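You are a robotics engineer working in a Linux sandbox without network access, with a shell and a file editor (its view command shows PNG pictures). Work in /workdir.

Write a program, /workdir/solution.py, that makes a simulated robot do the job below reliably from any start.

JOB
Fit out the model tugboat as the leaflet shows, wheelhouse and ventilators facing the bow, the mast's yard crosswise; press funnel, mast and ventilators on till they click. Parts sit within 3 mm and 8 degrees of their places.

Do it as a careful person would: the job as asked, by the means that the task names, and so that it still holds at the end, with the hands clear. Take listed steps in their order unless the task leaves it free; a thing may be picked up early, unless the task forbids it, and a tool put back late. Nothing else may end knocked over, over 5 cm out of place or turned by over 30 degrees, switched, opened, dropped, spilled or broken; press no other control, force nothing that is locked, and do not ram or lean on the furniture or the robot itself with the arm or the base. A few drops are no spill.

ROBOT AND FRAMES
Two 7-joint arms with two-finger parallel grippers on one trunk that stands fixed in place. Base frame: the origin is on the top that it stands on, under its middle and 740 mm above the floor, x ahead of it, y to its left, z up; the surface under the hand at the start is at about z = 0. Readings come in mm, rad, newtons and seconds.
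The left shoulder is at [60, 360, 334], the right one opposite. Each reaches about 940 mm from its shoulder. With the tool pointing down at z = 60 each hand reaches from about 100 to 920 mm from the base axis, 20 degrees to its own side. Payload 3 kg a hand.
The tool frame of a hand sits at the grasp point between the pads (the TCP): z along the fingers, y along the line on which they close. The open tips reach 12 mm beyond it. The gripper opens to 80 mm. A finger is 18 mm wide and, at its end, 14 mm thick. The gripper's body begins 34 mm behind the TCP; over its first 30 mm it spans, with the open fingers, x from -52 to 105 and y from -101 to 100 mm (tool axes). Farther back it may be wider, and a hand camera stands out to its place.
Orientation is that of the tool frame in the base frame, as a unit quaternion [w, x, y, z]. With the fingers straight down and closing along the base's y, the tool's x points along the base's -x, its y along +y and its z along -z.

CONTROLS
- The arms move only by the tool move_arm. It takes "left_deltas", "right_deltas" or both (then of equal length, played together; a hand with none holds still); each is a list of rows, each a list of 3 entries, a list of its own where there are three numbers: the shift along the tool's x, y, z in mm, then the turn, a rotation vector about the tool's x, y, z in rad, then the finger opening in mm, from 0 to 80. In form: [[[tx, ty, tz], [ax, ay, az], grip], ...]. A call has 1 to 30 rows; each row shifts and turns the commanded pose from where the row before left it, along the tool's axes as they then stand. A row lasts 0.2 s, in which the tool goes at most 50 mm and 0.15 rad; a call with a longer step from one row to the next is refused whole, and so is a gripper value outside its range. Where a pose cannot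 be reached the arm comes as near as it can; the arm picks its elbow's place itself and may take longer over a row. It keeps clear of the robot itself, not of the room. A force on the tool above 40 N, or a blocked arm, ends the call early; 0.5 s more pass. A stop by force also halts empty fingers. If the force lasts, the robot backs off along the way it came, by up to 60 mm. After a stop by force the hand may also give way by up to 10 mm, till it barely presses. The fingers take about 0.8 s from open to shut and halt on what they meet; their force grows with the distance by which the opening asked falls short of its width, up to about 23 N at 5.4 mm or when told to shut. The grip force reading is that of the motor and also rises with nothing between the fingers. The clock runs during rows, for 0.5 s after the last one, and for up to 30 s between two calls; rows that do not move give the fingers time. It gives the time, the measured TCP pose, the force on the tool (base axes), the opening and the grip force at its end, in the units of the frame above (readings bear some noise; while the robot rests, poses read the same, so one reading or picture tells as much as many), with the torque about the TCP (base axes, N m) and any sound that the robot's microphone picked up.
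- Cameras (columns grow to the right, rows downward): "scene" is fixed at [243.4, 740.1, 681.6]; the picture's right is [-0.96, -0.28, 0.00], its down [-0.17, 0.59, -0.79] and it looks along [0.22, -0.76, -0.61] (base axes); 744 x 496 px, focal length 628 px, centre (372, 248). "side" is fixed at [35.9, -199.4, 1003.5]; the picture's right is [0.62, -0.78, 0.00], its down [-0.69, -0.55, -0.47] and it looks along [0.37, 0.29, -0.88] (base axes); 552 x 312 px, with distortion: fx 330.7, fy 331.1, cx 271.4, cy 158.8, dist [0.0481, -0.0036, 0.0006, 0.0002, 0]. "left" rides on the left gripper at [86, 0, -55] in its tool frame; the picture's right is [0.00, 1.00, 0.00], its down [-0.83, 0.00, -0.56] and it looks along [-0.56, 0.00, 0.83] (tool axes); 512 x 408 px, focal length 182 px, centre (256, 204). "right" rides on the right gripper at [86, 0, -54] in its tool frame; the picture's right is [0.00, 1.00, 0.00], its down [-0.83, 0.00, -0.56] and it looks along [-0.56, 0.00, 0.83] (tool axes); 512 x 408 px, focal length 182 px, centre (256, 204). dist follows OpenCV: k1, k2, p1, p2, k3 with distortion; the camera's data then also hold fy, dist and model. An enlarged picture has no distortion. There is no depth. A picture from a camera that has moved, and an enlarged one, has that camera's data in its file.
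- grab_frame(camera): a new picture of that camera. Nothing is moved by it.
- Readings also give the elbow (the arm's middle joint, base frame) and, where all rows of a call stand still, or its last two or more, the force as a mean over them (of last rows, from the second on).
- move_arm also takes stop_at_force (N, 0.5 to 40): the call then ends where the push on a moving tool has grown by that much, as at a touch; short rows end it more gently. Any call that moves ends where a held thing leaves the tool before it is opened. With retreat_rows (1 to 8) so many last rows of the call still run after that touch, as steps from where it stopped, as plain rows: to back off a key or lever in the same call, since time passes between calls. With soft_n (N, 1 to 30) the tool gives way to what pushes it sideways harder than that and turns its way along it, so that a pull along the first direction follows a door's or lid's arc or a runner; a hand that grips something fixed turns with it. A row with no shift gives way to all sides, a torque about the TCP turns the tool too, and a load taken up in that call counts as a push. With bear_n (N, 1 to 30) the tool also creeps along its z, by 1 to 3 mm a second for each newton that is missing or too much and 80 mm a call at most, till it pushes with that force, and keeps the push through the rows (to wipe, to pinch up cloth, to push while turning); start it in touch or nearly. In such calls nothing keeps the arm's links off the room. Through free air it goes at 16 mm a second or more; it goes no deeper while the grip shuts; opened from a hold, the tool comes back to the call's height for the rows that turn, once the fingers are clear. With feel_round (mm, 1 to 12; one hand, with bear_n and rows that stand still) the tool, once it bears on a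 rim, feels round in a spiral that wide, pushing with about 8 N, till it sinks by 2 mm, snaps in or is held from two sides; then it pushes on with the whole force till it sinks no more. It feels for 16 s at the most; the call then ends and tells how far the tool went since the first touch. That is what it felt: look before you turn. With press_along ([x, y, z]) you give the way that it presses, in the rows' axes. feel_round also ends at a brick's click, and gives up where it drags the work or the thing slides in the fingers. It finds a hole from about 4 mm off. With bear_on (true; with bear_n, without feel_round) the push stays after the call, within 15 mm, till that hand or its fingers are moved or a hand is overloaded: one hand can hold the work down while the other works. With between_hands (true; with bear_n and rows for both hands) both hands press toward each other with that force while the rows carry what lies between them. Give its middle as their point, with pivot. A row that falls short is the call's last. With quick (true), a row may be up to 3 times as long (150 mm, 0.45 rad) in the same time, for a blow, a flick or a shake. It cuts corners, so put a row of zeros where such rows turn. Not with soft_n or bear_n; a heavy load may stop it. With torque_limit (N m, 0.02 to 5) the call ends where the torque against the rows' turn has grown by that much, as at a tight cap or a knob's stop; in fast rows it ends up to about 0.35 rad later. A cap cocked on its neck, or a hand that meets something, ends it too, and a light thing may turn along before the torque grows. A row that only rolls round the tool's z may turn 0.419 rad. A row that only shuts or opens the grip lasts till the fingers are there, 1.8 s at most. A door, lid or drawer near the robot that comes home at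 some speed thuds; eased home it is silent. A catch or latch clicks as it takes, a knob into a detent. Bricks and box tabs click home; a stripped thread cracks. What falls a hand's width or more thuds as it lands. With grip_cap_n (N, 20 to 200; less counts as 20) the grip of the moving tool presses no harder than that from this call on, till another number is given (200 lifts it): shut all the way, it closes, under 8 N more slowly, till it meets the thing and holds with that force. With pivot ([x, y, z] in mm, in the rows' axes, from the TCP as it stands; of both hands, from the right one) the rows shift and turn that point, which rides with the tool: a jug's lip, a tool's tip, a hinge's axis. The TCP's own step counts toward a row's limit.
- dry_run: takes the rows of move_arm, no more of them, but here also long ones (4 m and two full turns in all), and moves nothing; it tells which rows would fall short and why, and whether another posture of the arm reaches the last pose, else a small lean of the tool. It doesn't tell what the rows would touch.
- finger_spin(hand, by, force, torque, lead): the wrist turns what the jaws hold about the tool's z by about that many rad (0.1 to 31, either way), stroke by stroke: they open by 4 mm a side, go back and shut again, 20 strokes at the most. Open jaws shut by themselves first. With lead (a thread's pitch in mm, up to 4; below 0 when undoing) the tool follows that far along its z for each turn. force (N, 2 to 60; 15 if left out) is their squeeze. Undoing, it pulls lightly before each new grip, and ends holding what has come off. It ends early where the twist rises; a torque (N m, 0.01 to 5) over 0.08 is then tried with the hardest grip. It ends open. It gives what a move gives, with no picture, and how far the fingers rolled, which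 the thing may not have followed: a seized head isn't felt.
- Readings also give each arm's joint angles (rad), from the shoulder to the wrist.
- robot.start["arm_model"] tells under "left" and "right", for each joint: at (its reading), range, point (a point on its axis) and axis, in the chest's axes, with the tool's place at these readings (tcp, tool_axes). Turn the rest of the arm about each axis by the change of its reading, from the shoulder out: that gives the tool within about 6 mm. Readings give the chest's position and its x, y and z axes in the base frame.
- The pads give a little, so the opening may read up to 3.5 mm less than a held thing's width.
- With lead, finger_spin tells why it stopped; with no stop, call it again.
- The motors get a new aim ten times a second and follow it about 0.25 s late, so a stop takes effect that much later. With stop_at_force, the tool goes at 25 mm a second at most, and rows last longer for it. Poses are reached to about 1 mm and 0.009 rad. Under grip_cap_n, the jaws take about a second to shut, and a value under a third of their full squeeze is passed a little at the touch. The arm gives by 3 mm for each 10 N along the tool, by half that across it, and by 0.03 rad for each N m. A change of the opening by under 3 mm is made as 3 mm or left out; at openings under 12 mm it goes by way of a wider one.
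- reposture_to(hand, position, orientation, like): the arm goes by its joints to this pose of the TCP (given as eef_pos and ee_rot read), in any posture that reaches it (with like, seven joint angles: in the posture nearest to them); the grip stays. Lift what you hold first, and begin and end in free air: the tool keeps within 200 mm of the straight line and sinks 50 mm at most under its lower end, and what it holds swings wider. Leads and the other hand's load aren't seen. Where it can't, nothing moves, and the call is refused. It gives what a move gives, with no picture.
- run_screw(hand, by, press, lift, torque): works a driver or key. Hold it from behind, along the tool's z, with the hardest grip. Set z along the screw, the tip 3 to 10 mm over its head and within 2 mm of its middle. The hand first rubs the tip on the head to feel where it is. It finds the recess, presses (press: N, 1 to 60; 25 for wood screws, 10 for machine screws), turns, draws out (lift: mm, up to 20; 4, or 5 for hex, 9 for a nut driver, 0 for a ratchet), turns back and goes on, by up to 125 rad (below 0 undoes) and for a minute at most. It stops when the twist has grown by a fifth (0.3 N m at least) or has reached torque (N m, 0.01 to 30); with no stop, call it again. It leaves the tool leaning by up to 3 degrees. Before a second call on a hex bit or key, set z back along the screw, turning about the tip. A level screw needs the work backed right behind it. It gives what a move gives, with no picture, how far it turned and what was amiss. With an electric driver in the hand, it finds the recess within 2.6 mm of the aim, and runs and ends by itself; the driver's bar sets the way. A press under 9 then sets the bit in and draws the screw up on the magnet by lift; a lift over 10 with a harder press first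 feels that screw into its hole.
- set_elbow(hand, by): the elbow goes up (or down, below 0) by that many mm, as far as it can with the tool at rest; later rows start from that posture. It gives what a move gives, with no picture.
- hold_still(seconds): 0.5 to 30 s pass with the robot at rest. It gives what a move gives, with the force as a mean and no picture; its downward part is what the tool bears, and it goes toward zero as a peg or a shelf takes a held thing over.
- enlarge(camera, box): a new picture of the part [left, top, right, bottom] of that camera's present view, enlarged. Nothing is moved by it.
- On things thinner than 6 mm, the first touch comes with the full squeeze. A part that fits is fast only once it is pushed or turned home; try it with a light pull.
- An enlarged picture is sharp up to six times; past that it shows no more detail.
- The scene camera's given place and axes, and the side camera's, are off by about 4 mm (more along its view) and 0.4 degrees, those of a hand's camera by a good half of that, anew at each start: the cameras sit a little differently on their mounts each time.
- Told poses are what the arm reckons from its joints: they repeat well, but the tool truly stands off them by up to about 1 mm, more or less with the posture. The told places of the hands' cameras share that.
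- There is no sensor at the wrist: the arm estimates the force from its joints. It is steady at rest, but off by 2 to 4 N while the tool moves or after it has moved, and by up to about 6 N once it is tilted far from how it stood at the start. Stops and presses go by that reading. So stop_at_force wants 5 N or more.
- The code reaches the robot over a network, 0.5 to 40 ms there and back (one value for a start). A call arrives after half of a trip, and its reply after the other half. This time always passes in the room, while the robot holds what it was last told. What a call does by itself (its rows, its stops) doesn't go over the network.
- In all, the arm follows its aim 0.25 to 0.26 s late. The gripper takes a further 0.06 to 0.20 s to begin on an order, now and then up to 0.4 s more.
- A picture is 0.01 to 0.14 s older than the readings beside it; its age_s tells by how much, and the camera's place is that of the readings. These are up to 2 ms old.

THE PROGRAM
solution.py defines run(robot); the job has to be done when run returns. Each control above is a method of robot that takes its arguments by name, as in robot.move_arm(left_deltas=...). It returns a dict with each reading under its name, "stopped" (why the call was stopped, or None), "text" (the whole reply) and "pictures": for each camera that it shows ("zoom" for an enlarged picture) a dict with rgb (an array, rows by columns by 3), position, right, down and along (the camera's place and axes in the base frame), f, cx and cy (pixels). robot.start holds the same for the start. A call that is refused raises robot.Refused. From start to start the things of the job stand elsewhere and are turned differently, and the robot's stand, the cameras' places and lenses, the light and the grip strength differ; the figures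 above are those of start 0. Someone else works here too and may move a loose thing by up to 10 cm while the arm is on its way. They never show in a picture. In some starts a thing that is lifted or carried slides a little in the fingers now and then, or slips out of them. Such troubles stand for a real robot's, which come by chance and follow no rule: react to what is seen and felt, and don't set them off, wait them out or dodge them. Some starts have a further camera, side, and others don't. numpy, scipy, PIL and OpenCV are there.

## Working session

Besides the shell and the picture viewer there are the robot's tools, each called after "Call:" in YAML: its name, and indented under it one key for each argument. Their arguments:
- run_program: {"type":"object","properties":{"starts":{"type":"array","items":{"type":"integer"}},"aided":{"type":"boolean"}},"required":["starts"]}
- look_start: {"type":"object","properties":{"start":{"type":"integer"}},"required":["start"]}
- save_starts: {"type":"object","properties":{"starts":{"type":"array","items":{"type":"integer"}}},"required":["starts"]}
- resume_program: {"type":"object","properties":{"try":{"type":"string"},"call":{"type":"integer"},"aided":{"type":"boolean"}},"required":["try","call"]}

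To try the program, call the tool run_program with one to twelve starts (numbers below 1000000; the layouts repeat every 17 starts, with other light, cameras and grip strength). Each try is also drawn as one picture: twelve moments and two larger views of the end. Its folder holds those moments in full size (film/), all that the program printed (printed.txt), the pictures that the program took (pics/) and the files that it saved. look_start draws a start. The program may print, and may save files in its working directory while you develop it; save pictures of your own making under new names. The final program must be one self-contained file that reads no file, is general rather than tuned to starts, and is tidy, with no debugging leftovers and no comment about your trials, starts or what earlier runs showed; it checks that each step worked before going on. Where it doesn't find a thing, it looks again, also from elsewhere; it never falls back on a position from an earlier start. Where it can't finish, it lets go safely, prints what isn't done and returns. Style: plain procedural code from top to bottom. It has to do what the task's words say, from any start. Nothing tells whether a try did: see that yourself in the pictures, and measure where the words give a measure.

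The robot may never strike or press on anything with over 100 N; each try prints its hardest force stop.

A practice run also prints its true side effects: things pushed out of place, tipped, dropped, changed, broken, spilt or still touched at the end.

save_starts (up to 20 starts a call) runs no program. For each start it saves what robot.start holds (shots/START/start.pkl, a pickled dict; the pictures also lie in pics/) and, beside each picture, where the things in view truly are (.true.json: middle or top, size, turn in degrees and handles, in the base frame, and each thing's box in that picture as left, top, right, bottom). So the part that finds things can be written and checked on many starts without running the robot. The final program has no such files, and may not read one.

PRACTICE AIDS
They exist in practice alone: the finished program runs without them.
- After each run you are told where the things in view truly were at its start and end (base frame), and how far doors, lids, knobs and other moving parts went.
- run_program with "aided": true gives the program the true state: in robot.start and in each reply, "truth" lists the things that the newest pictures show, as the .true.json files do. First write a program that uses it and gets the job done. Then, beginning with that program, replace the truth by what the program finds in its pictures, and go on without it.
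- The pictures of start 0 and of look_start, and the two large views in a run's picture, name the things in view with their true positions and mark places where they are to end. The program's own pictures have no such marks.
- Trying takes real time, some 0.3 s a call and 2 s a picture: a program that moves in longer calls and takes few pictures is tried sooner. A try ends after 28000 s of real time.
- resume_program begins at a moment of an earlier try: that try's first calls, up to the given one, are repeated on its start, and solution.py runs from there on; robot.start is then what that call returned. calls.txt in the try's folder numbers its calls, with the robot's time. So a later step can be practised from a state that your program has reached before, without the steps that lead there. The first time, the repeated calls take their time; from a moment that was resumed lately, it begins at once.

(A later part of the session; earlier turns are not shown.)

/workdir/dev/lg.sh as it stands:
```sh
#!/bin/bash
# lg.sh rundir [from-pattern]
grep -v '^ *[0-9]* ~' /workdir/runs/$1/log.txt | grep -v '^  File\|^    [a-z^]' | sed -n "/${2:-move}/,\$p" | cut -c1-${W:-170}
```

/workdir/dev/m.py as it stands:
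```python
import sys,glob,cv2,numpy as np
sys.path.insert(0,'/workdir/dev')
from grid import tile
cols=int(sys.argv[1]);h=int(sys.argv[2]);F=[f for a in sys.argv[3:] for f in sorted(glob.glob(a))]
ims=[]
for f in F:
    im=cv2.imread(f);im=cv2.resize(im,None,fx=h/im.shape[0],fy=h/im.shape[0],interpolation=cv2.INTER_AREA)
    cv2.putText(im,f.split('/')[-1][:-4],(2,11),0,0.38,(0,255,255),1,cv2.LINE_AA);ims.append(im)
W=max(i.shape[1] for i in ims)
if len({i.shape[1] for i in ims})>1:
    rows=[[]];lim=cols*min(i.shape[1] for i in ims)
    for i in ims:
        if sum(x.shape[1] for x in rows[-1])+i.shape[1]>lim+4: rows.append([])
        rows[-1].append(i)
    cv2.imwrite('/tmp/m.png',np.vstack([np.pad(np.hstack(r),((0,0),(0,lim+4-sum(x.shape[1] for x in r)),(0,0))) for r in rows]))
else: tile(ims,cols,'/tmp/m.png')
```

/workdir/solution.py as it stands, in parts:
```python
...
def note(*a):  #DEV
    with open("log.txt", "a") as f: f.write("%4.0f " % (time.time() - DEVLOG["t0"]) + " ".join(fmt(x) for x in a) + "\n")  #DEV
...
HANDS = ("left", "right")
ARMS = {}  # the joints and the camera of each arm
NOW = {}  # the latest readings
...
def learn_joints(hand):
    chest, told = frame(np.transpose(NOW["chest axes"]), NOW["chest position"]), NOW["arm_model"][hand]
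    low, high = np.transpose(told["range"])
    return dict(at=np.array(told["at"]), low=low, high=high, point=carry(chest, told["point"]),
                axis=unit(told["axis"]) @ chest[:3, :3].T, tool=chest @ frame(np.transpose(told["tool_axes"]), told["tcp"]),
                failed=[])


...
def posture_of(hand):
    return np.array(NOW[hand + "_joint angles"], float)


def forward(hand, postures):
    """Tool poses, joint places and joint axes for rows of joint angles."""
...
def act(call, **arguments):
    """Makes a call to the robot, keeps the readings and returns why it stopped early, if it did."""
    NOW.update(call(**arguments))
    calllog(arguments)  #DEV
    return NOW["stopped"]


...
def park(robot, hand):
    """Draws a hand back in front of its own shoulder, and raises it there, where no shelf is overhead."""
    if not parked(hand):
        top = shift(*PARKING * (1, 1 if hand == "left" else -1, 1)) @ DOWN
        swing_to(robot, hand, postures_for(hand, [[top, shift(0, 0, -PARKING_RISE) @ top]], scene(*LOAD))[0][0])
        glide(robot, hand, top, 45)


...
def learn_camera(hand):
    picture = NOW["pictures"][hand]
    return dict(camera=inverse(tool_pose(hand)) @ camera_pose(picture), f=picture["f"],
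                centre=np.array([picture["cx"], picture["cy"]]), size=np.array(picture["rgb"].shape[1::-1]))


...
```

Call:
run_program:
  starts: [2,4,5]
  aided: true

```text
start 2: the program ran to its end; ended at 346 s after 241 calls; force stops 0; side effects: tg funnel is still touched; picture: runs/016_start2/film.png
truly, at the start (base frame, mm): deckhouse middle [203.0, 52.0, 27.0], turned 106.0 degrees; wheelhouse middle [230.0, -229.0, 34.0], turned -162.0 degrees; towing winch middle [276.0, -129.0, 24.0], turned 75.0 degrees; lifeboat middle [226.0, -304.0, 23.0], turned -44.0 degrees; funnel middle [287.0, 195.0, 23.0], turned 24.0 degrees; cowl ventilator middle [277.0, -14.0, 16.0], turned -129.0 degrees; cowl ventilator middle [286.0, 47.0, 16.0], turned 0.0 degrees; mast middle [287.0, -308.0, 14.0], turned -96.0 degrees; tugboat leaflet middle [560.0, -102.0, 133.0], turned -91.0 degrees; tugboat hull middle [360.0, -59.0, 47.0], turned -90.0 degrees; green project board middle [305.0, -59.0, 9.0], turned -90.0 degrees
truly, at the end (base frame, mm): deckhouse middle [360.0, -49.0, 93.0], turned -90.0 degrees; wheelhouse middle [360.0, 8.0, 130.0], turned -88.0 degrees; towing winch middle [276.0, -129.0, 24.0], turned 75.0 degrees; lifeboat middle [226.0, -304.0, 23.0], turned -44.0 degrees; funnel middle [287.0, 194.0, 84.0], turned 31.0 degrees; cowl ventilator middle [277.0, -14.0, 16.0], turned -129.0 degrees; cowl ventilator middle [286.0, 47.0, 16.0], turned 0.0 degrees; mast middle [287.0, -308.0, 14.0], turned -96.0 degrees; green project board middle [305.0, -59.0, 9.0], turned -90.0 degrees; tugboat hull middle [360.0, -59.0, 47.0], turned -90.0 degrees; tugboat leaflet middle [560.0, -102.0, 133.0], turned -91.0 degrees
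CRASH Setback('no arm reaches there')

start 4: the program ran to its end; ended at 373 s after 271 calls; force stops 0; side effects: none; picture: runs/016_start4/film.png
truly, at the start (base frame, mm): deckhouse middle [418.0, 221.0, 26.0], turned -110.0 degrees; wheelhouse middle [484.0, -292.0, 34.0], turned -16.0 degrees; towing winch middle [332.0, -181.0, 24.0], turned -16.0 degrees; lifeboat middle [284.0, -291.0, 23.0], turned -97.0 degrees; funnel middle [156.0, -22.0, 14.0], turned 2.0 degrees; cowl ventilator middle [220.0, -80.0, 16.0], turned -11.0 degrees; cowl ventilator middle [224.0, 211.0, 16.0], turned -67.0 degrees; mast middle [258.0, -186.0, 14.0], turned -97.0 degrees; tugboat leaflet middle [627.0, -29.0, 133.0], turned -91.0 degrees; tugboat hull middle [410.0, -59.0, 47.0], turned -90.0 degrees; green project board middle [355.0, -59.0, 9.0], turned -90.0 degrees
truly, at the end (base frame, mm): deckhouse middle [410.0, -49.0, 93.0], turned -90.0 degrees; wheelhouse middle [410.0, -6.0, 126.0], turned -90.0 degrees; towing winch middle [332.0, -181.0, 24.0], turned -16.0 degrees; lifeboat middle [284.0, -291.0, 23.0], turned -97.0 degrees; funnel middle [410.0, -57.0, 135.0], turned 173.0 degrees; cowl ventilator middle [220.0, -80.0, 16.0], turned -11.0 degrees; cowl ventilator middle [224.0, 211.0, 16.0], turned -67.0 degrees; mast middle [258.0, -186.0, 14.0], turned -97.0 degrees; green project board middle [355.0, -59.0, 9.0], turned -90.0 degrees; tugboat hull middle [410.0, -59.0, 47.0], turned -90.0 degrees
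CRASH Setback('the arm could not go that way')

start 5: the program ran to its end; ended at 451 s after 296 calls; force stops 0; side effects: tg funnel is still touched; picture: runs/016_start5/film.png
truly, at the start (base frame, mm): deckhouse middle [162.0, 124.0, 25.0], turned 24.0 degrees; wheelhouse middle [179.0, -144.0, 34.0], turned 95.0 degrees; towing winch middle [253.0, -113.0, 24.0], turned -65.0 degrees; lifeboat middle [283.0, -421.0, 23.0], turned 88.0 degrees; funnel middle [440.0, 61.0, 23.0], turned -160.0 degrees; cowl ventilator middle [335.0, 104.0, 16.0], turned -116.0 degrees; cowl ventilator middle [385.0, 109.0, 16.0], turned 122.0 degrees; mast middle [243.0, -378.0, 14.0], turned 31.0 degrees; tugboat leaflet middle [575.0, -159.0, 133.0], turned -90.0 degrees; tugboat hull middle [360.0, -159.0, 47.0], turned -90.0 degrees; green project board middle [305.0, -159.0, 9.0], turned -90.0 degrees
truly, at the end (base frame, mm): deckhouse middle [160.0, 118.0, 26.0], turned 46.0 degrees; wheelhouse middle [85.0, 161.0, 18.0], turned -31.0 degrees; towing winch middle [253.0, -113.0, 24.0], turned -65.0 degrees; lifeboat middle [283.0, -421.0, 23.0], turned 88.0 degrees; funnel middle [165.0, 78.0, 123.0], turned -44.0 degrees; cowl ventilator middle [335.0, 104.0, 16.0], turned -116.0 degrees; cowl ventilator middle [385.0, 109.0, 16.0], turned 122.0 degrees; mast middle [243.0, -378.0, 14.0], turned 31.0 degrees; green project board middle [305.0, -159.0, 9.0], turned -90.0 degrees; tugboat hull middle [360.0, -159.0, 47.0], turned -90.0 degrees
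CRASH Setback('the boat is not where it was seen')
```

```bash
cd /workdir; grep -m1 -A3 "\['" runs/016_start2/log.txt | cut -c1-300; for s in 2 4 5; do echo == $s; W=135 dev/lg.sh 016_start$s 'move deck' | grep -v 'home_in\|grasp off\|before taking\|near \|in hand'; done
```

```text
  13 ['stopped', 'text', '1.35 times; it has an f, cx and cy of its own', 'truth', 'pictures'] 1.35 times; it has an f, cx and cy of its own
  13 mount left [ 85.97   0.22 -53.62] 0.52
  14 board [304.88 -59.11   0.  ] -0.00 hull 325.79 [359.51 -59.25  76.  ] 0.01 0.73
  16 ~ rep l t11.6 [370.1 257.6 374.7|-0.0 -175.5 2.8] F [0.6 1.4 1.8] g 79.90   
== 2
 243 move deckhouse {'cost': '1.46', 'grasp': '[-3.2 0.0 17.0|172.7 -0.0 50.7]', 'width': '52', 'opening': '66', 'goal': '[359.2 -48.5 
 285 carrier hull 0.92 [0.1 -1.0 0.2|-0.0 -0.0 0.0]
 290 carrier hull 0.92 [-0.2 -0.1 -0.0|-0.1 0.0 0.0]
 297 carrier hull 0.94 [0.1 0.0 -0.4|-0.2 -0.1 0.1]
 307 ! mov r t205.3 [359.9 -51.6 92.9|-109.0 -108.0 -32.2] F [ 2.3 -0.2  1. ] g 51.80 {'stop_at_force': 8} row 10 (right hand): the for
 307 down [-0.24 -0.48  0.11]
 316 move wheelhouse {'cost': '1.01', 'grasp': '[0.0 -0.2 21.0|-121.5 121.5 11.6]', 'width': '34', 'opening': '48', 'goal': '[360.2 -5.
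 335 ! refused left [235.0 -241.5 143.9|-140.1 102.5 14.2] [ 1.15  0.57  0.16  1.74 -0.08  1.04 -3.07] from [ 0.74  0.16  0.07  2.03 -0
 335 setback the arm could not go that way
 352 inspect wheelhouse 0.72 [231.1 -228.2 9.5|0.6 -1.1 17.7]
 353 move wheelhouse {'cost': '1.46', 'grasp': '[0.6 0.0 20.8|-0.0 -145.8 -0.0]', 'width': '40', 'opening': '54', 'goal': '[360.2 -5.5 
 397 carrier deckhouse 0.81 [-1.4 0.4 -0.3|0.3 -0.0 -0.4]
 403 carrier deckhouse 0.86 [0.1 -0.2 -0.1|0.0 0.0 -0.0]
 413 carrier deckhouse 0.89 [0.0 0.1 0.1|0.0 0.1 -0.0]
 422 ! mov l t275.4 [360.8 -5.9 127.9|108.4 -108.4 32.0] F [-0.1  0.1  0.8] g 39.60 {'stop_at_force': 8} row 6 (left hand): the force o
 422 down [ 0.37 -0.16  5.87]
 467 ! mov l t291.6 [358.7 -4.3 122.7|108.0 -108.0 33.7] F [ 3.5 -0.8  0.2] g 39.60 {'bear_n': 10, 'feel_round': 3} row 12 (left hand):
 467 felt [-1.73  1.44  0.67]
 478 move funnel {'cost': '2.77', 'grasp': '[-6.9 2.3 28.0|133.4 -21.3 101.6]', 'width': '28', 'opening': '42', 'goal': '[359.9 -57.8 1
 498 setback there is no room for the fingers
 508 inspect funnel 0.76 [269.0 222.2 22.9|43.3 81.5 -45.1]
 511 move funnel {'cost': '3.38', 'grasp': '[-8.8 -1.2 27.7|-134.8 -9.1 -111.4]', 'width': '28', 'opening': '42', 'goal': '[359.9 -57.8
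 537 Traceback (most recent call last):
<run_path>.Setback: no arm reaches there

== 4
 269 move deckhouse {'cost': '0.54', 'grasp': '[0.3 0.0 16.0|-0.0 -175.5 -0.0]', 'width': '52', 'opening': '66', 'goal': '[409.0 -48.7 
 323 carrier hull 0.93 [-0.7 -1.1 -0.5|-0.1 -0.1 0.1]
 329 carrier hull 0.92 [-0.1 0.0 0.2|-0.2 0.0 0.0]
 338 carrier hull 0.93 [-0.1 0.0 -0.0|-0.0 -0.0 -0.0]
 349 ! mov r t238.9 [409.7 -48.1 91.3|126.0 -125.1 5.7] F [ 0.7 -0.2  2.1] g 51.60 {'stop_at_force': 8} row 10 (right hand): the force 
 349 down [-0.04  0.12  0.4 ]
 357 move wheelhouse {'cost': '0.36', 'grasp': '[-0.0 0.0 21.0|180.0 -0.0 2.3]', 'width': '40', 'opening': '54', 'goal': '[409.7 -6.5 1
 418 carrier deckhouse 0.86 [2.1 0.1 0.3|0.3 -0.2 0.3]
 424 carrier deckhouse 0.89 [0.1 -0.2 -0.3|0.0 -0.1 0.0]
 433 carrier deckhouse 0.89 [0.0 0.0 -0.1|-0.0 -0.1 0.0]
 443 down [-0.46 -0.8  -0.85]
 451 move funnel {'cost': '3.63', 'grasp': '[-4.7 -5.6 41.2|-129.2 -60.7 -66.6]', 'width': '28', 'opening': '42', 'goal': '[410.1 -55.4
 501 carrier deckhouse 0.85 [-1.7 0.4 0.7|-0.1 0.3 -0.1]
 505 carrier deckhouse 0.87 [0.2 0.1 0.0|-0.0 0.1 0.0]
 512 carrier deckhouse 0.88 [0.0 0.0 0.0|-0.0 0.1 0.0]
 519 ! mov r t349.2 [415.2 -61.3 144.5|-42.1 -118.6 -21.8] F [-0.3 -1.5  0.7] g 26.40 {'stop_at_force': 8} row 10 (right hand): the for
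 519 down [ 0.21 -0.2   2.19]
 524 ! mov r t352.1 [415.5 -61.3 143.4|-41.8 -118.6 -21.9] F [-1.  -1.1 11.5] g 26.40 {'bear_n': 14}  heard: snap
 524 pressed True [ 0.51 -0.2   1.09]
 533 move vent 1 {'cost': '2.74', 'grasp': '[-0.9 0.0 29.0|142.2 -0.0 110.3]', 'width': '18', 'opening': '32', 'goal': '[424.9 -97.6 10
 546 ! refused right [213.0 241.2 265.5|95.3 137.2 -12.0] [ 0.63  0.59  0.92  1.62 -0.58  1.43 -3.38] from [ 0.66  0.43  0.71  1.76 -0.
 546 setback the arm could not go that way
 551 ! refused right [223.4 255.0 141.5|-180.0 -0.0 0.0] [ 1.31  0.5   0.    1.88 -0.    0.76 -1.83] from [ 0.97  0.48  0.39  1.77 -0.2
 551 Traceback (most recent call last):
<run_path>.Setback: the arm could not go that way

During handling of the above exception, another exception occurred:

Traceback (most recent call last):
<run_path>.Setback: the arm could not go that way

== 5
 288 move deckhouse {'cost': '2.03', 'grasp': '[1.8 0.0 20.8|-0.0 -168.8 -0.0]', 'width': '52', 'opening': '57', 'goal': '[358.9 -148.6
 294 ! refused right [138.3 137.3 242.9|158.7 36.4 20.9] [ 0.71  0.13  0.82  2.18 -0.45  1.14 -1.81] from [ 0.85  0.25  0.46  2.15 -0.2
 294 setback the arm could not go that way
 307 inspect deckhouse 0.56 [164.3 116.7 8.2|5.3 -26.0 -154.1]
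 308 move deckhouse {'cost': '2.35', 'grasp': '[-20.3 0.0 20.8|-0.0 -168.8 -0.0]', 'width': '52', 'opening': '57', 'goal': '[358.9 -148
 313 ! refused right [158.7 146.3 257.7|158.2 36.3 21.0] [ 1.48  0.1   0.01  2.13 -0.36  1.14 -1.92] from [ 1.34  0.13  0.1   2.45 -0.0
 313 setback the arm could not go that way
 326 inspect deckhouse 0.57 [164.5 116.7 8.2|5.3 -26.0 -154.1]
 327 move deckhouse {'cost': '2.85', 'grasp': '[0.0 0.0 19.5|-0.0 -179.8 -0.0]', 'width': '52', 'opening': '57', 'goal': '[358.9 -148.6
 336 ! refused right [152.6 143.6 257.7|157.7 33.6 5.7] [ 2.14  0.18 -0.72  2.06 -0.07  1.23 -2.12] from [ 1.77  0.16 -0.34  2.25 -0.04
 336 setback the arm could not go that way
 349 inspect deckhouse 0.54 [164.7 117.4 8.0|5.6 -25.6 -154.3]
 350 move deckhouse {'cost': '3.43', 'grasp': '[-3.4 0.0 20.3|176.7 -0.0 34.6]', 'width': '52', 'opening': '57', 'goal': '[358.9 -148.6
 359 ! refused right [180.7 154.6 88.7|27.8 -156.9 32.3] [ 1.31  0.57 -0.    1.88  0.11  1.18  0.89] from [ 1.39  0.3  -0.04  2.21  0.0
 359 setback the arm could not go that way
 372 inspect deckhouse 0.57 [164.3 116.9 8.2|5.2 -26.0 -154.1]
 374 move deckhouse {'cost': '3.51', 'grasp': '[-1.7 0.0 20.8|0.0 169.2 0.0]', 'width': '52', 'opening': '57', 'goal': '[358.9 -148.6 7
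 382 ! refused right [166.2 149.8 287.8|155.9 30.6 -9.4] [ 1.36  0.19  0.02  1.89 -0.03  1.44 -2.14] from [ 1.28  0.16  0.13  2.17 -0.0
 382 setback the arm could not go that way
 394 inspect deckhouse 0.58 [165.2 117.0 8.1|5.6 -25.8 -154.2]
 396 move wheelhouse {'cost': '1.43', 'grasp': '[-0.7 0.0 20.7|166.3 -0.0 68.8]', 'width': '40', 'opening': '54', 'goal': '[122.4 107.3
 442 carrier deckhouse 0.82 [1.3 -1.4 0.9|-0.5 -0.0 0.2]
 447 carrier deckhouse 0.82 [1.1 -1.3 1.0|-0.5 0.0 0.1]
 455 carrier deckhouse 0.82 [1.1 -1.3 1.0|-0.5 0.0 0.1]
 460 ! mov r t313.6 [121.0 115.2 62.3|19.7 -136.4 33.3] F [2.6 1.9 1.7] g 39.60 {'stop_at_force': 8} row 6 (right hand): the force on t
 460 down [0.47 0.86 9.01]
 496 felt [ 2.27 -0.24  1.01]
 508 move funnel {'cost': '3.41', 'grasp': '[-6.7 -6.0 26.8|-107.8 -41.4 -98.8]', 'width': '28', 'opening': '42', 'goal': '[169.1 128.0
 531 setback there is no room for the fingers
 544 inspect funnel 0.82 [430.5 93.1 23.0|54.4 78.4 -58.6]
 550 move funnel {'cost': '2.10', 'grasp': '[-8.6 -2.6 35.2|-112.7 -16.9 -122.7]', 'width': '28', 'opening': '42', 'goal': '[263.1 15.4
 606 ! mov r t415.1 [228.4 15.4 31.5|7.6 -174.4 21.1] F [1.1 1.9 2.5] g 26.50 {'stop_at_force': 6} row 8 (right hand): the force on the
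 618 inspect funnel 0.77 [263.2 17.0 22.9|126.0 12.8 -127.9]
 620 move funnel {'cost': '2.65', 'grasp': '[-7.2 -1.6 37.4|-131.7 -14.7 -109.4]', 'width': '28', 'opening': '42', 'goal': '[169.1 128.
 655 carrier deckhouse 0.14 [-0.3 8.4 -2.8|0.0 0.9 2.4]
 655 Traceback (most recent call last):
<run_path>.Setback: the boat is not where it was seen
```

```bash
cd /workdir; grep -i 'refus' runs/016_start*/calls.txt | cut -c1-250 | head -4; grep 'refused' runs/016_start*/log.txt | cut -c6-190; grep -A14 'move funnel' runs/016_start2/log.txt | grep 'before\|setback' | cut -c1-120;  grep -A24 'move funnel' runs/016_start5/log.txt | grep 'before\|setback' | cut -c1-120 | head -8; W=200 dev/lg.sh 016_start2 '353 move' | grep 'near\|in hand\|grasp off' | head -6; python3 dev/m.py 7 170 'runs/016_start2/s0[45]*_wheel*' 'runs/016_start2/s*funnel_take*'
```

```text
016_start2/log.txt: 335 ! refused left [235.0 -241.5 143.9|-140.1 102.5 14.2] [ 1.15  0.57  0.16  1.74 -0.08  1.04 -3.07] from [ 0.74  0.16  0.07  2.03 -0.01  1.18 -2.31]
016_start4/log.txt: 546 ! refused right [213.0 241.2 265.5|95.3 137.2 -12.0] [ 0.63  0.59  0.92  1.62 -0.58  1.43 -3.38] from [ 0.66  0.43  0.71  1.76 -0.42  1.58 -2.23]
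016_start4/log.txt: 551 ! refused right [223.4 255.0 141.5|-180.0 -0.0 0.0] [ 1.31  0.5   0.    1.88 -0.    0.76 -1.83] from [ 0.97  0.48  0.39  1.77 -0.23  1.22 -2.02]
016_start5/log.txt: 294 ! refused right [138.3 137.3 242.9|158.7 36.4 20.9] [ 0.71  0.13  0.82  2.18 -0.45  1.14 -1.81] from [ 0.85  0.25  0.46  2.15 -0.25  0.9  -0.36]
016_start5/log.txt: 313 ! refused right [158.7 146.3 257.7|158.2 36.3 21.0] [ 1.48  0.1   0.01  2.13 -0.36  1.14 -1.92] from [ 1.34  0.13  0.1   2.45 -0.02  0.56 -0.11]
016_start5/log.txt: 336 ! refused right [152.6 143.6 257.7|157.7 33.6 5.7] [ 2.14  0.18 -0.72  2.06 -0.07  1.23 -2.12] from [ 1.77  0.16 -0.34  2.25 -0.04  0.9  -1.12]
016_start5/log.txt: 359 ! refused right [180.7 154.6 88.7|27.8 -156.9 32.3] [ 1.31  0.57 -0.    1.88  0.11  1.18  0.89] from [ 1.39  0.3  -0.04  2.21  0.07  0.89 -0.04]
016_start5/log.txt: 382 ! refused right [166.2 149.8 287.8|155.9 30.6 -9.4] [ 1.36  0.19  0.02  1.89 -0.03  1.44 -2.14] from [ 1.28  0.16  0.13  2.17 -0.04  1.   -1.12]
 498 before taking funnel 0.86 0.63 [0.1 0.7 1.7|-0.5 0.1 0.0]
 498 setback there is no room for the fingers
 523 before taking funnel 0.85 0.63 [-0.0 -0.0 -0.1|0.2 0.0 -0.0]
 531 before taking funnel 0.84 0.77 [-0.4 0.7 0.9|-0.1 -0.0 -0.0]
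 531 before taking vent 1 0.69 0.55 [0.1 0.5 0.7|0.3 0.0 -0.0]
 531 before taking vent 2 0.70 0.50 [0.0 -0.2 0.3|1.2 -0.0 -0.0]
 531 setback there is no room for the fingers
 574 before taking vent 1 0.70 0.62 [0.2 -1.8 0.9|-3.5 -0.1 0.4]
 574 before taking funnel 0.82 0.67 [0.0 -0.8 1.0|0.2 0.0 -0.0]
 627 before taking vent 2 0.04 0.35 [0.0 6.7 0.2|-0.1 0.0 0.0]
 627 before taking funnel 0.85 0.64 [-0.0 0.5 0.4|0.1 0.0 -0.0]
 366 near wheelhouse 0.96 [-0.5 -0.3 -0.8|-0.1 0.9 0.1]
 372 grasp off [-0.3 0.1 -0.3|-0.2 0.0 0.0]
 381 in hand wheelhouse 0.89 [-0.2 -0.1 0.3|-0.3 -1.0 -0.7] 0.89 [-10.4 -0.2 17.7|-0.8 146.7 0.7] [-10.4 -0.2 17.7|-0.8 146.7 0.6]
 402 in hand wheelhouse 0.87 [-0.1 -0.1 0.1|0.3 -0.1 0.2] 0.86 [-10.2 0.1 17.7|-0.6 146.8 0.2] [-10.2 0.1 17.7|-0.6 146.8 0.2]
 412 in hand wheelhouse 0.86 [0.0 0.1 -0.0|-0.2 0.0 -0.2] 0.86 [-10.3 -0.1 17.7|-0.7 146.8 0.5] [-10.3 -0.1 17.7|-0.7 146.8 0.5]
 526 near funnel 0.84 [-0.1 0.1 -0.0|-0.1 0.1 1.1]
```

View /tmp/m.png

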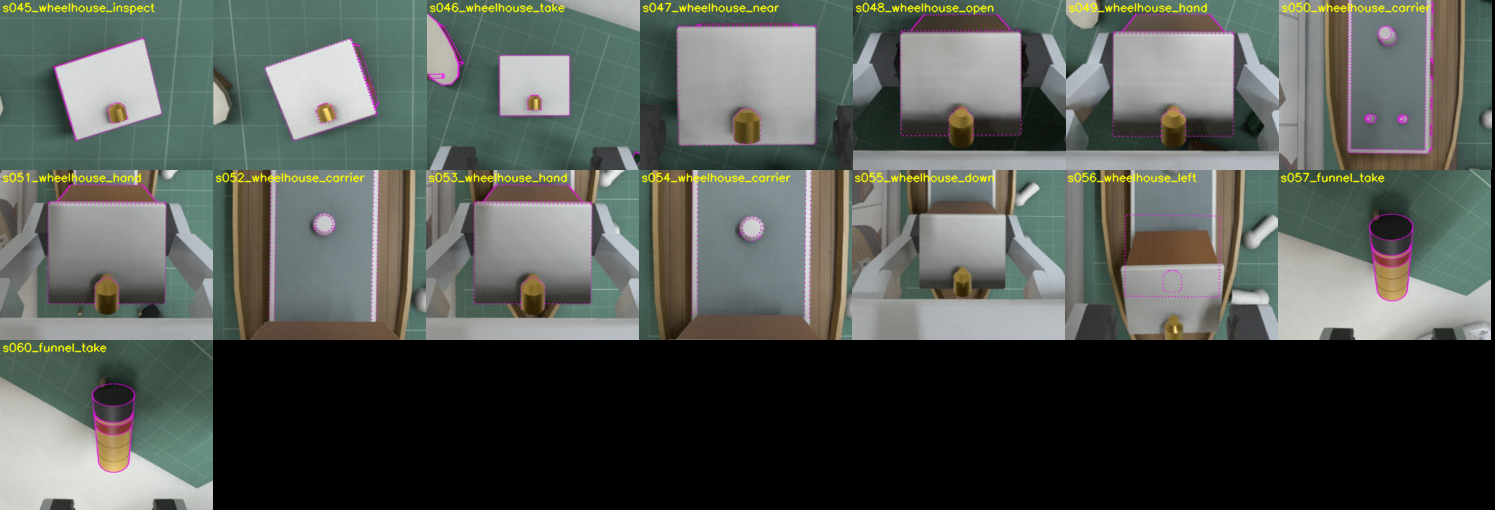

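```bash
cd /workdir; cat src/[0-8]*.py > solution.py; cat >> solution.py <<'E'
def run(robot):
    NOW.update(robot.start)
    for hand in HANDS:
        ARMS[hand] = dict(learn_joints(hand), **learn_camera(hand), grip=80)
    note(ARMS["right"]["low"], ARMS["right"]["high"])
    park(robot, "left")
    def go(hand, q):
        tool = forward(hand, np.array([q]))[0][0]
        try:
            act(robot.reposture_to, hand=hand, position=tool[:3, 3].tolist(), like=list(q), orientation=np.roll(Rotation.from_matrix(tool[:3, :3]).as_quat(), 1).tolist()); note("ok", posture_of(hand)-q)
        except robot.Refused as e: note("REF", tool, e)
    go("right", [0.6,0.1,0.2,2.1,-0.1,1.0,-0.2])
    go("right", [0.85,0.25,0.46,2.15,-0.25,0.9,-0.36])
    go("right", [0.71,0.13,0.82,2.18,-0.45,1.14,-1.81])
    go("right", [0.78,0.19,0.64,2.165,-0.35,1.02,-1.08])
    go("right", [0.71,0.13,0.82,2.18,-0.45,1.14,-1.81])
    go("right", [0.97,0.48,0.39,1.77,-0.23,1.22,-2.02])
    go("right", [1.31,0.5,0.,1.88,0,0.76,-1.83])
    go("right", [1.39,0.3,-0.04,2.21,0.07,0.89,-0.04])
    go("right", [1.31,0.57,0.,1.88,0.11,1.18,0.89])
E
```

```text
(no output)
```

Call:
run_program:
  starts: [5]
  aided: true

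```text
start 5: the program ran to its end; ended at 16 s after 15 calls; force stops 0; side effects: none; picture: runs/017_start5/film.png
truly, at the start (base frame, mm): deckhouse middle [162.0, 124.0, 25.0], turned 24.0 degrees; wheelhouse middle [179.0, -144.0, 34.0], turned 95.0 degrees; towing winch middle [253.0, -113.0, 24.0], turned -65.0 degrees; lifeboat middle [283.0, -421.0, 23.0], turned 88.0 degrees; funnel middle [440.0, 61.0, 23.0], turned -160.0 degrees; cowl ventilator middle [335.0, 104.0, 16.0], turned -116.0 degrees; cowl ventilator middle [385.0, 109.0, 16.0], turned 122.0 degrees; mast middle [243.0, -378.0, 14.0], turned 31.0 degrees; tugboat leaflet middle [575.0, -159.0, 133.0], turned -90.0 degrees; tugboat hull middle [360.0, -159.0, 47.0], turned -90.0 degrees; green project board middle [305.0, -159.0, 9.0], turned -90.0 degrees
truly, at the end (base frame, mm): deckhouse middle [162.0, 124.0, 25.0], turned 24.0 degrees; wheelhouse middle [179.0, -144.0, 34.0], turned 95.0 degrees; towing winch middle [253.0, -113.0, 24.0], turned -65.0 degrees; lifeboat middle [283.0, -421.0, 23.0], turned 88.0 degrees; funnel middle [440.0, 61.0, 23.0], turned -160.0 degrees; cowl ventilator middle [335.0, 104.0, 16.0], turned -116.0 degrees; cowl ventilator middle [385.0, 109.0, 16.0], turned 122.0 degrees; mast middle [243.0, -378.0, 14.0], turned 31.0 degrees; green project board middle [305.0, -159.0, 9.0], turned -90.0 degrees; tugboat hull middle [360.0, -159.0, 47.0], turned -90.0 degrees
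```

```bash
cd /workdir; cat runs/017_start5/log.txt | cut -c1-400 | head -60; ls runs | tail -20; wc -l src/*.py
```

```text
   1 [-2.86 -1.73 -2.86  0.1  -2.86 -0.58 -3.65] [2.86 1.73 2.86 3.04 2.86 3.12 2.08]
   3 ~ rep l t2.3 [506.9 312.8 331.9|14.0 -168.9 -3.6] F [0.4 0.5 0. ] g 79.90   
   4 ~ rep l t3.5 [358.3 359.3 311.2|26.0 -156.7 -3.6] F [ 2.1  0.8 -0.2] g 79.90   
   5 ~ rep l t4.7 [334.2 387.1 350.2|14.1 -168.8 0.7] F [ 1.5 -0.7 -1.3] g 79.90   
   6 ~ rep l t5.8 [305.7 409.7 380.4|-0.4 -179.9 0.4] F [ 0.2  0.5 -1.6] g 79.90   
   8 ~ mov l t7.3 [304.4 410.8 379.6|-0.5 179.7 0.4] F [ 0.4  0.8 -1. ] g 79.90   
  10 ~ mov l t8.6 [305.5 408.9 529.6|-0.2 -179.9 0.2] F [ 0.4  0.4 -1.4] g 79.90   
  11 ~ rep r t10.8 [451.8 24.8 270.1|89.3 -153.7 7.1] F [1.2 0.  1.8] g 79.90   
  11 ok [-0.    0.    0.   -0.   -0.    0.    0.01]
  13 ~ rep r t11.9 [216.3 155.1 187.5|139.5 -106.5 11.1] F [2.2 0.7 2.4] g 79.90   
  13 ok [ 0.   -0.   -0.    0.   -0.01 -0.   -0.  ]
  14 REF [139.8 134.3 240.7|158.2 36.2 20.4] it found no way there; nothing moved
  15 ~ rep r t13.6 [173.9 146.4 214.6|166.9 -36.0 16.5] F [3.5 0.8 2. ] g 79.90   
  15 ok [-0.01 -0.    0.01  0.   -0.   -0.   -0.  ]
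  16 REF [139.8 134.3 240.7|158.2 36.2 20.4] it found no way there; nothing moved
  18 ~ rep r t16.4 [220.7 211.8 191.9|161.8 27.2 -5.8] F [ 1.9 -0.8  1.7] g 79.90   
  18 ok [-0.03  0.01  0.03 -0.   -0.02  0.    0.01]
  19 REF [224.4 255.5 144.1|-179.9 0.1 -0.0] it found no way there; nothing moved
  20 REF [163.6 127.2 128.0|103.5 -130.7 10.8] it found no way there; nothing moved
  20 REF [180.0 156.4 89.1|28.0 -157.2 32.1] it found no way there; nothing moved
011_start23
011_start24
011_start25
011_start26
011_start27
011_start29
013_start19
013_start20
013_start21
013_start29
013_start30
013_start33
014_start0
014_start2
015_start0
015_start2
016_start2
016_start4
016_start5
017_start5
   67 src/00_head.py
   28 src/05_dev.py
   76 src/10_solid.py
  111 src/20_models.py
   59 src/25_room.py
  116 src/30_fit.py
  243 src/40_find.py
  103 src/50_arms.py
  131 src/55_move.py
  174 src/60_look.py
  148 src/70_plan.py
  189 src/80_handle.py
   33 src/90_run.py
 1478 total
```

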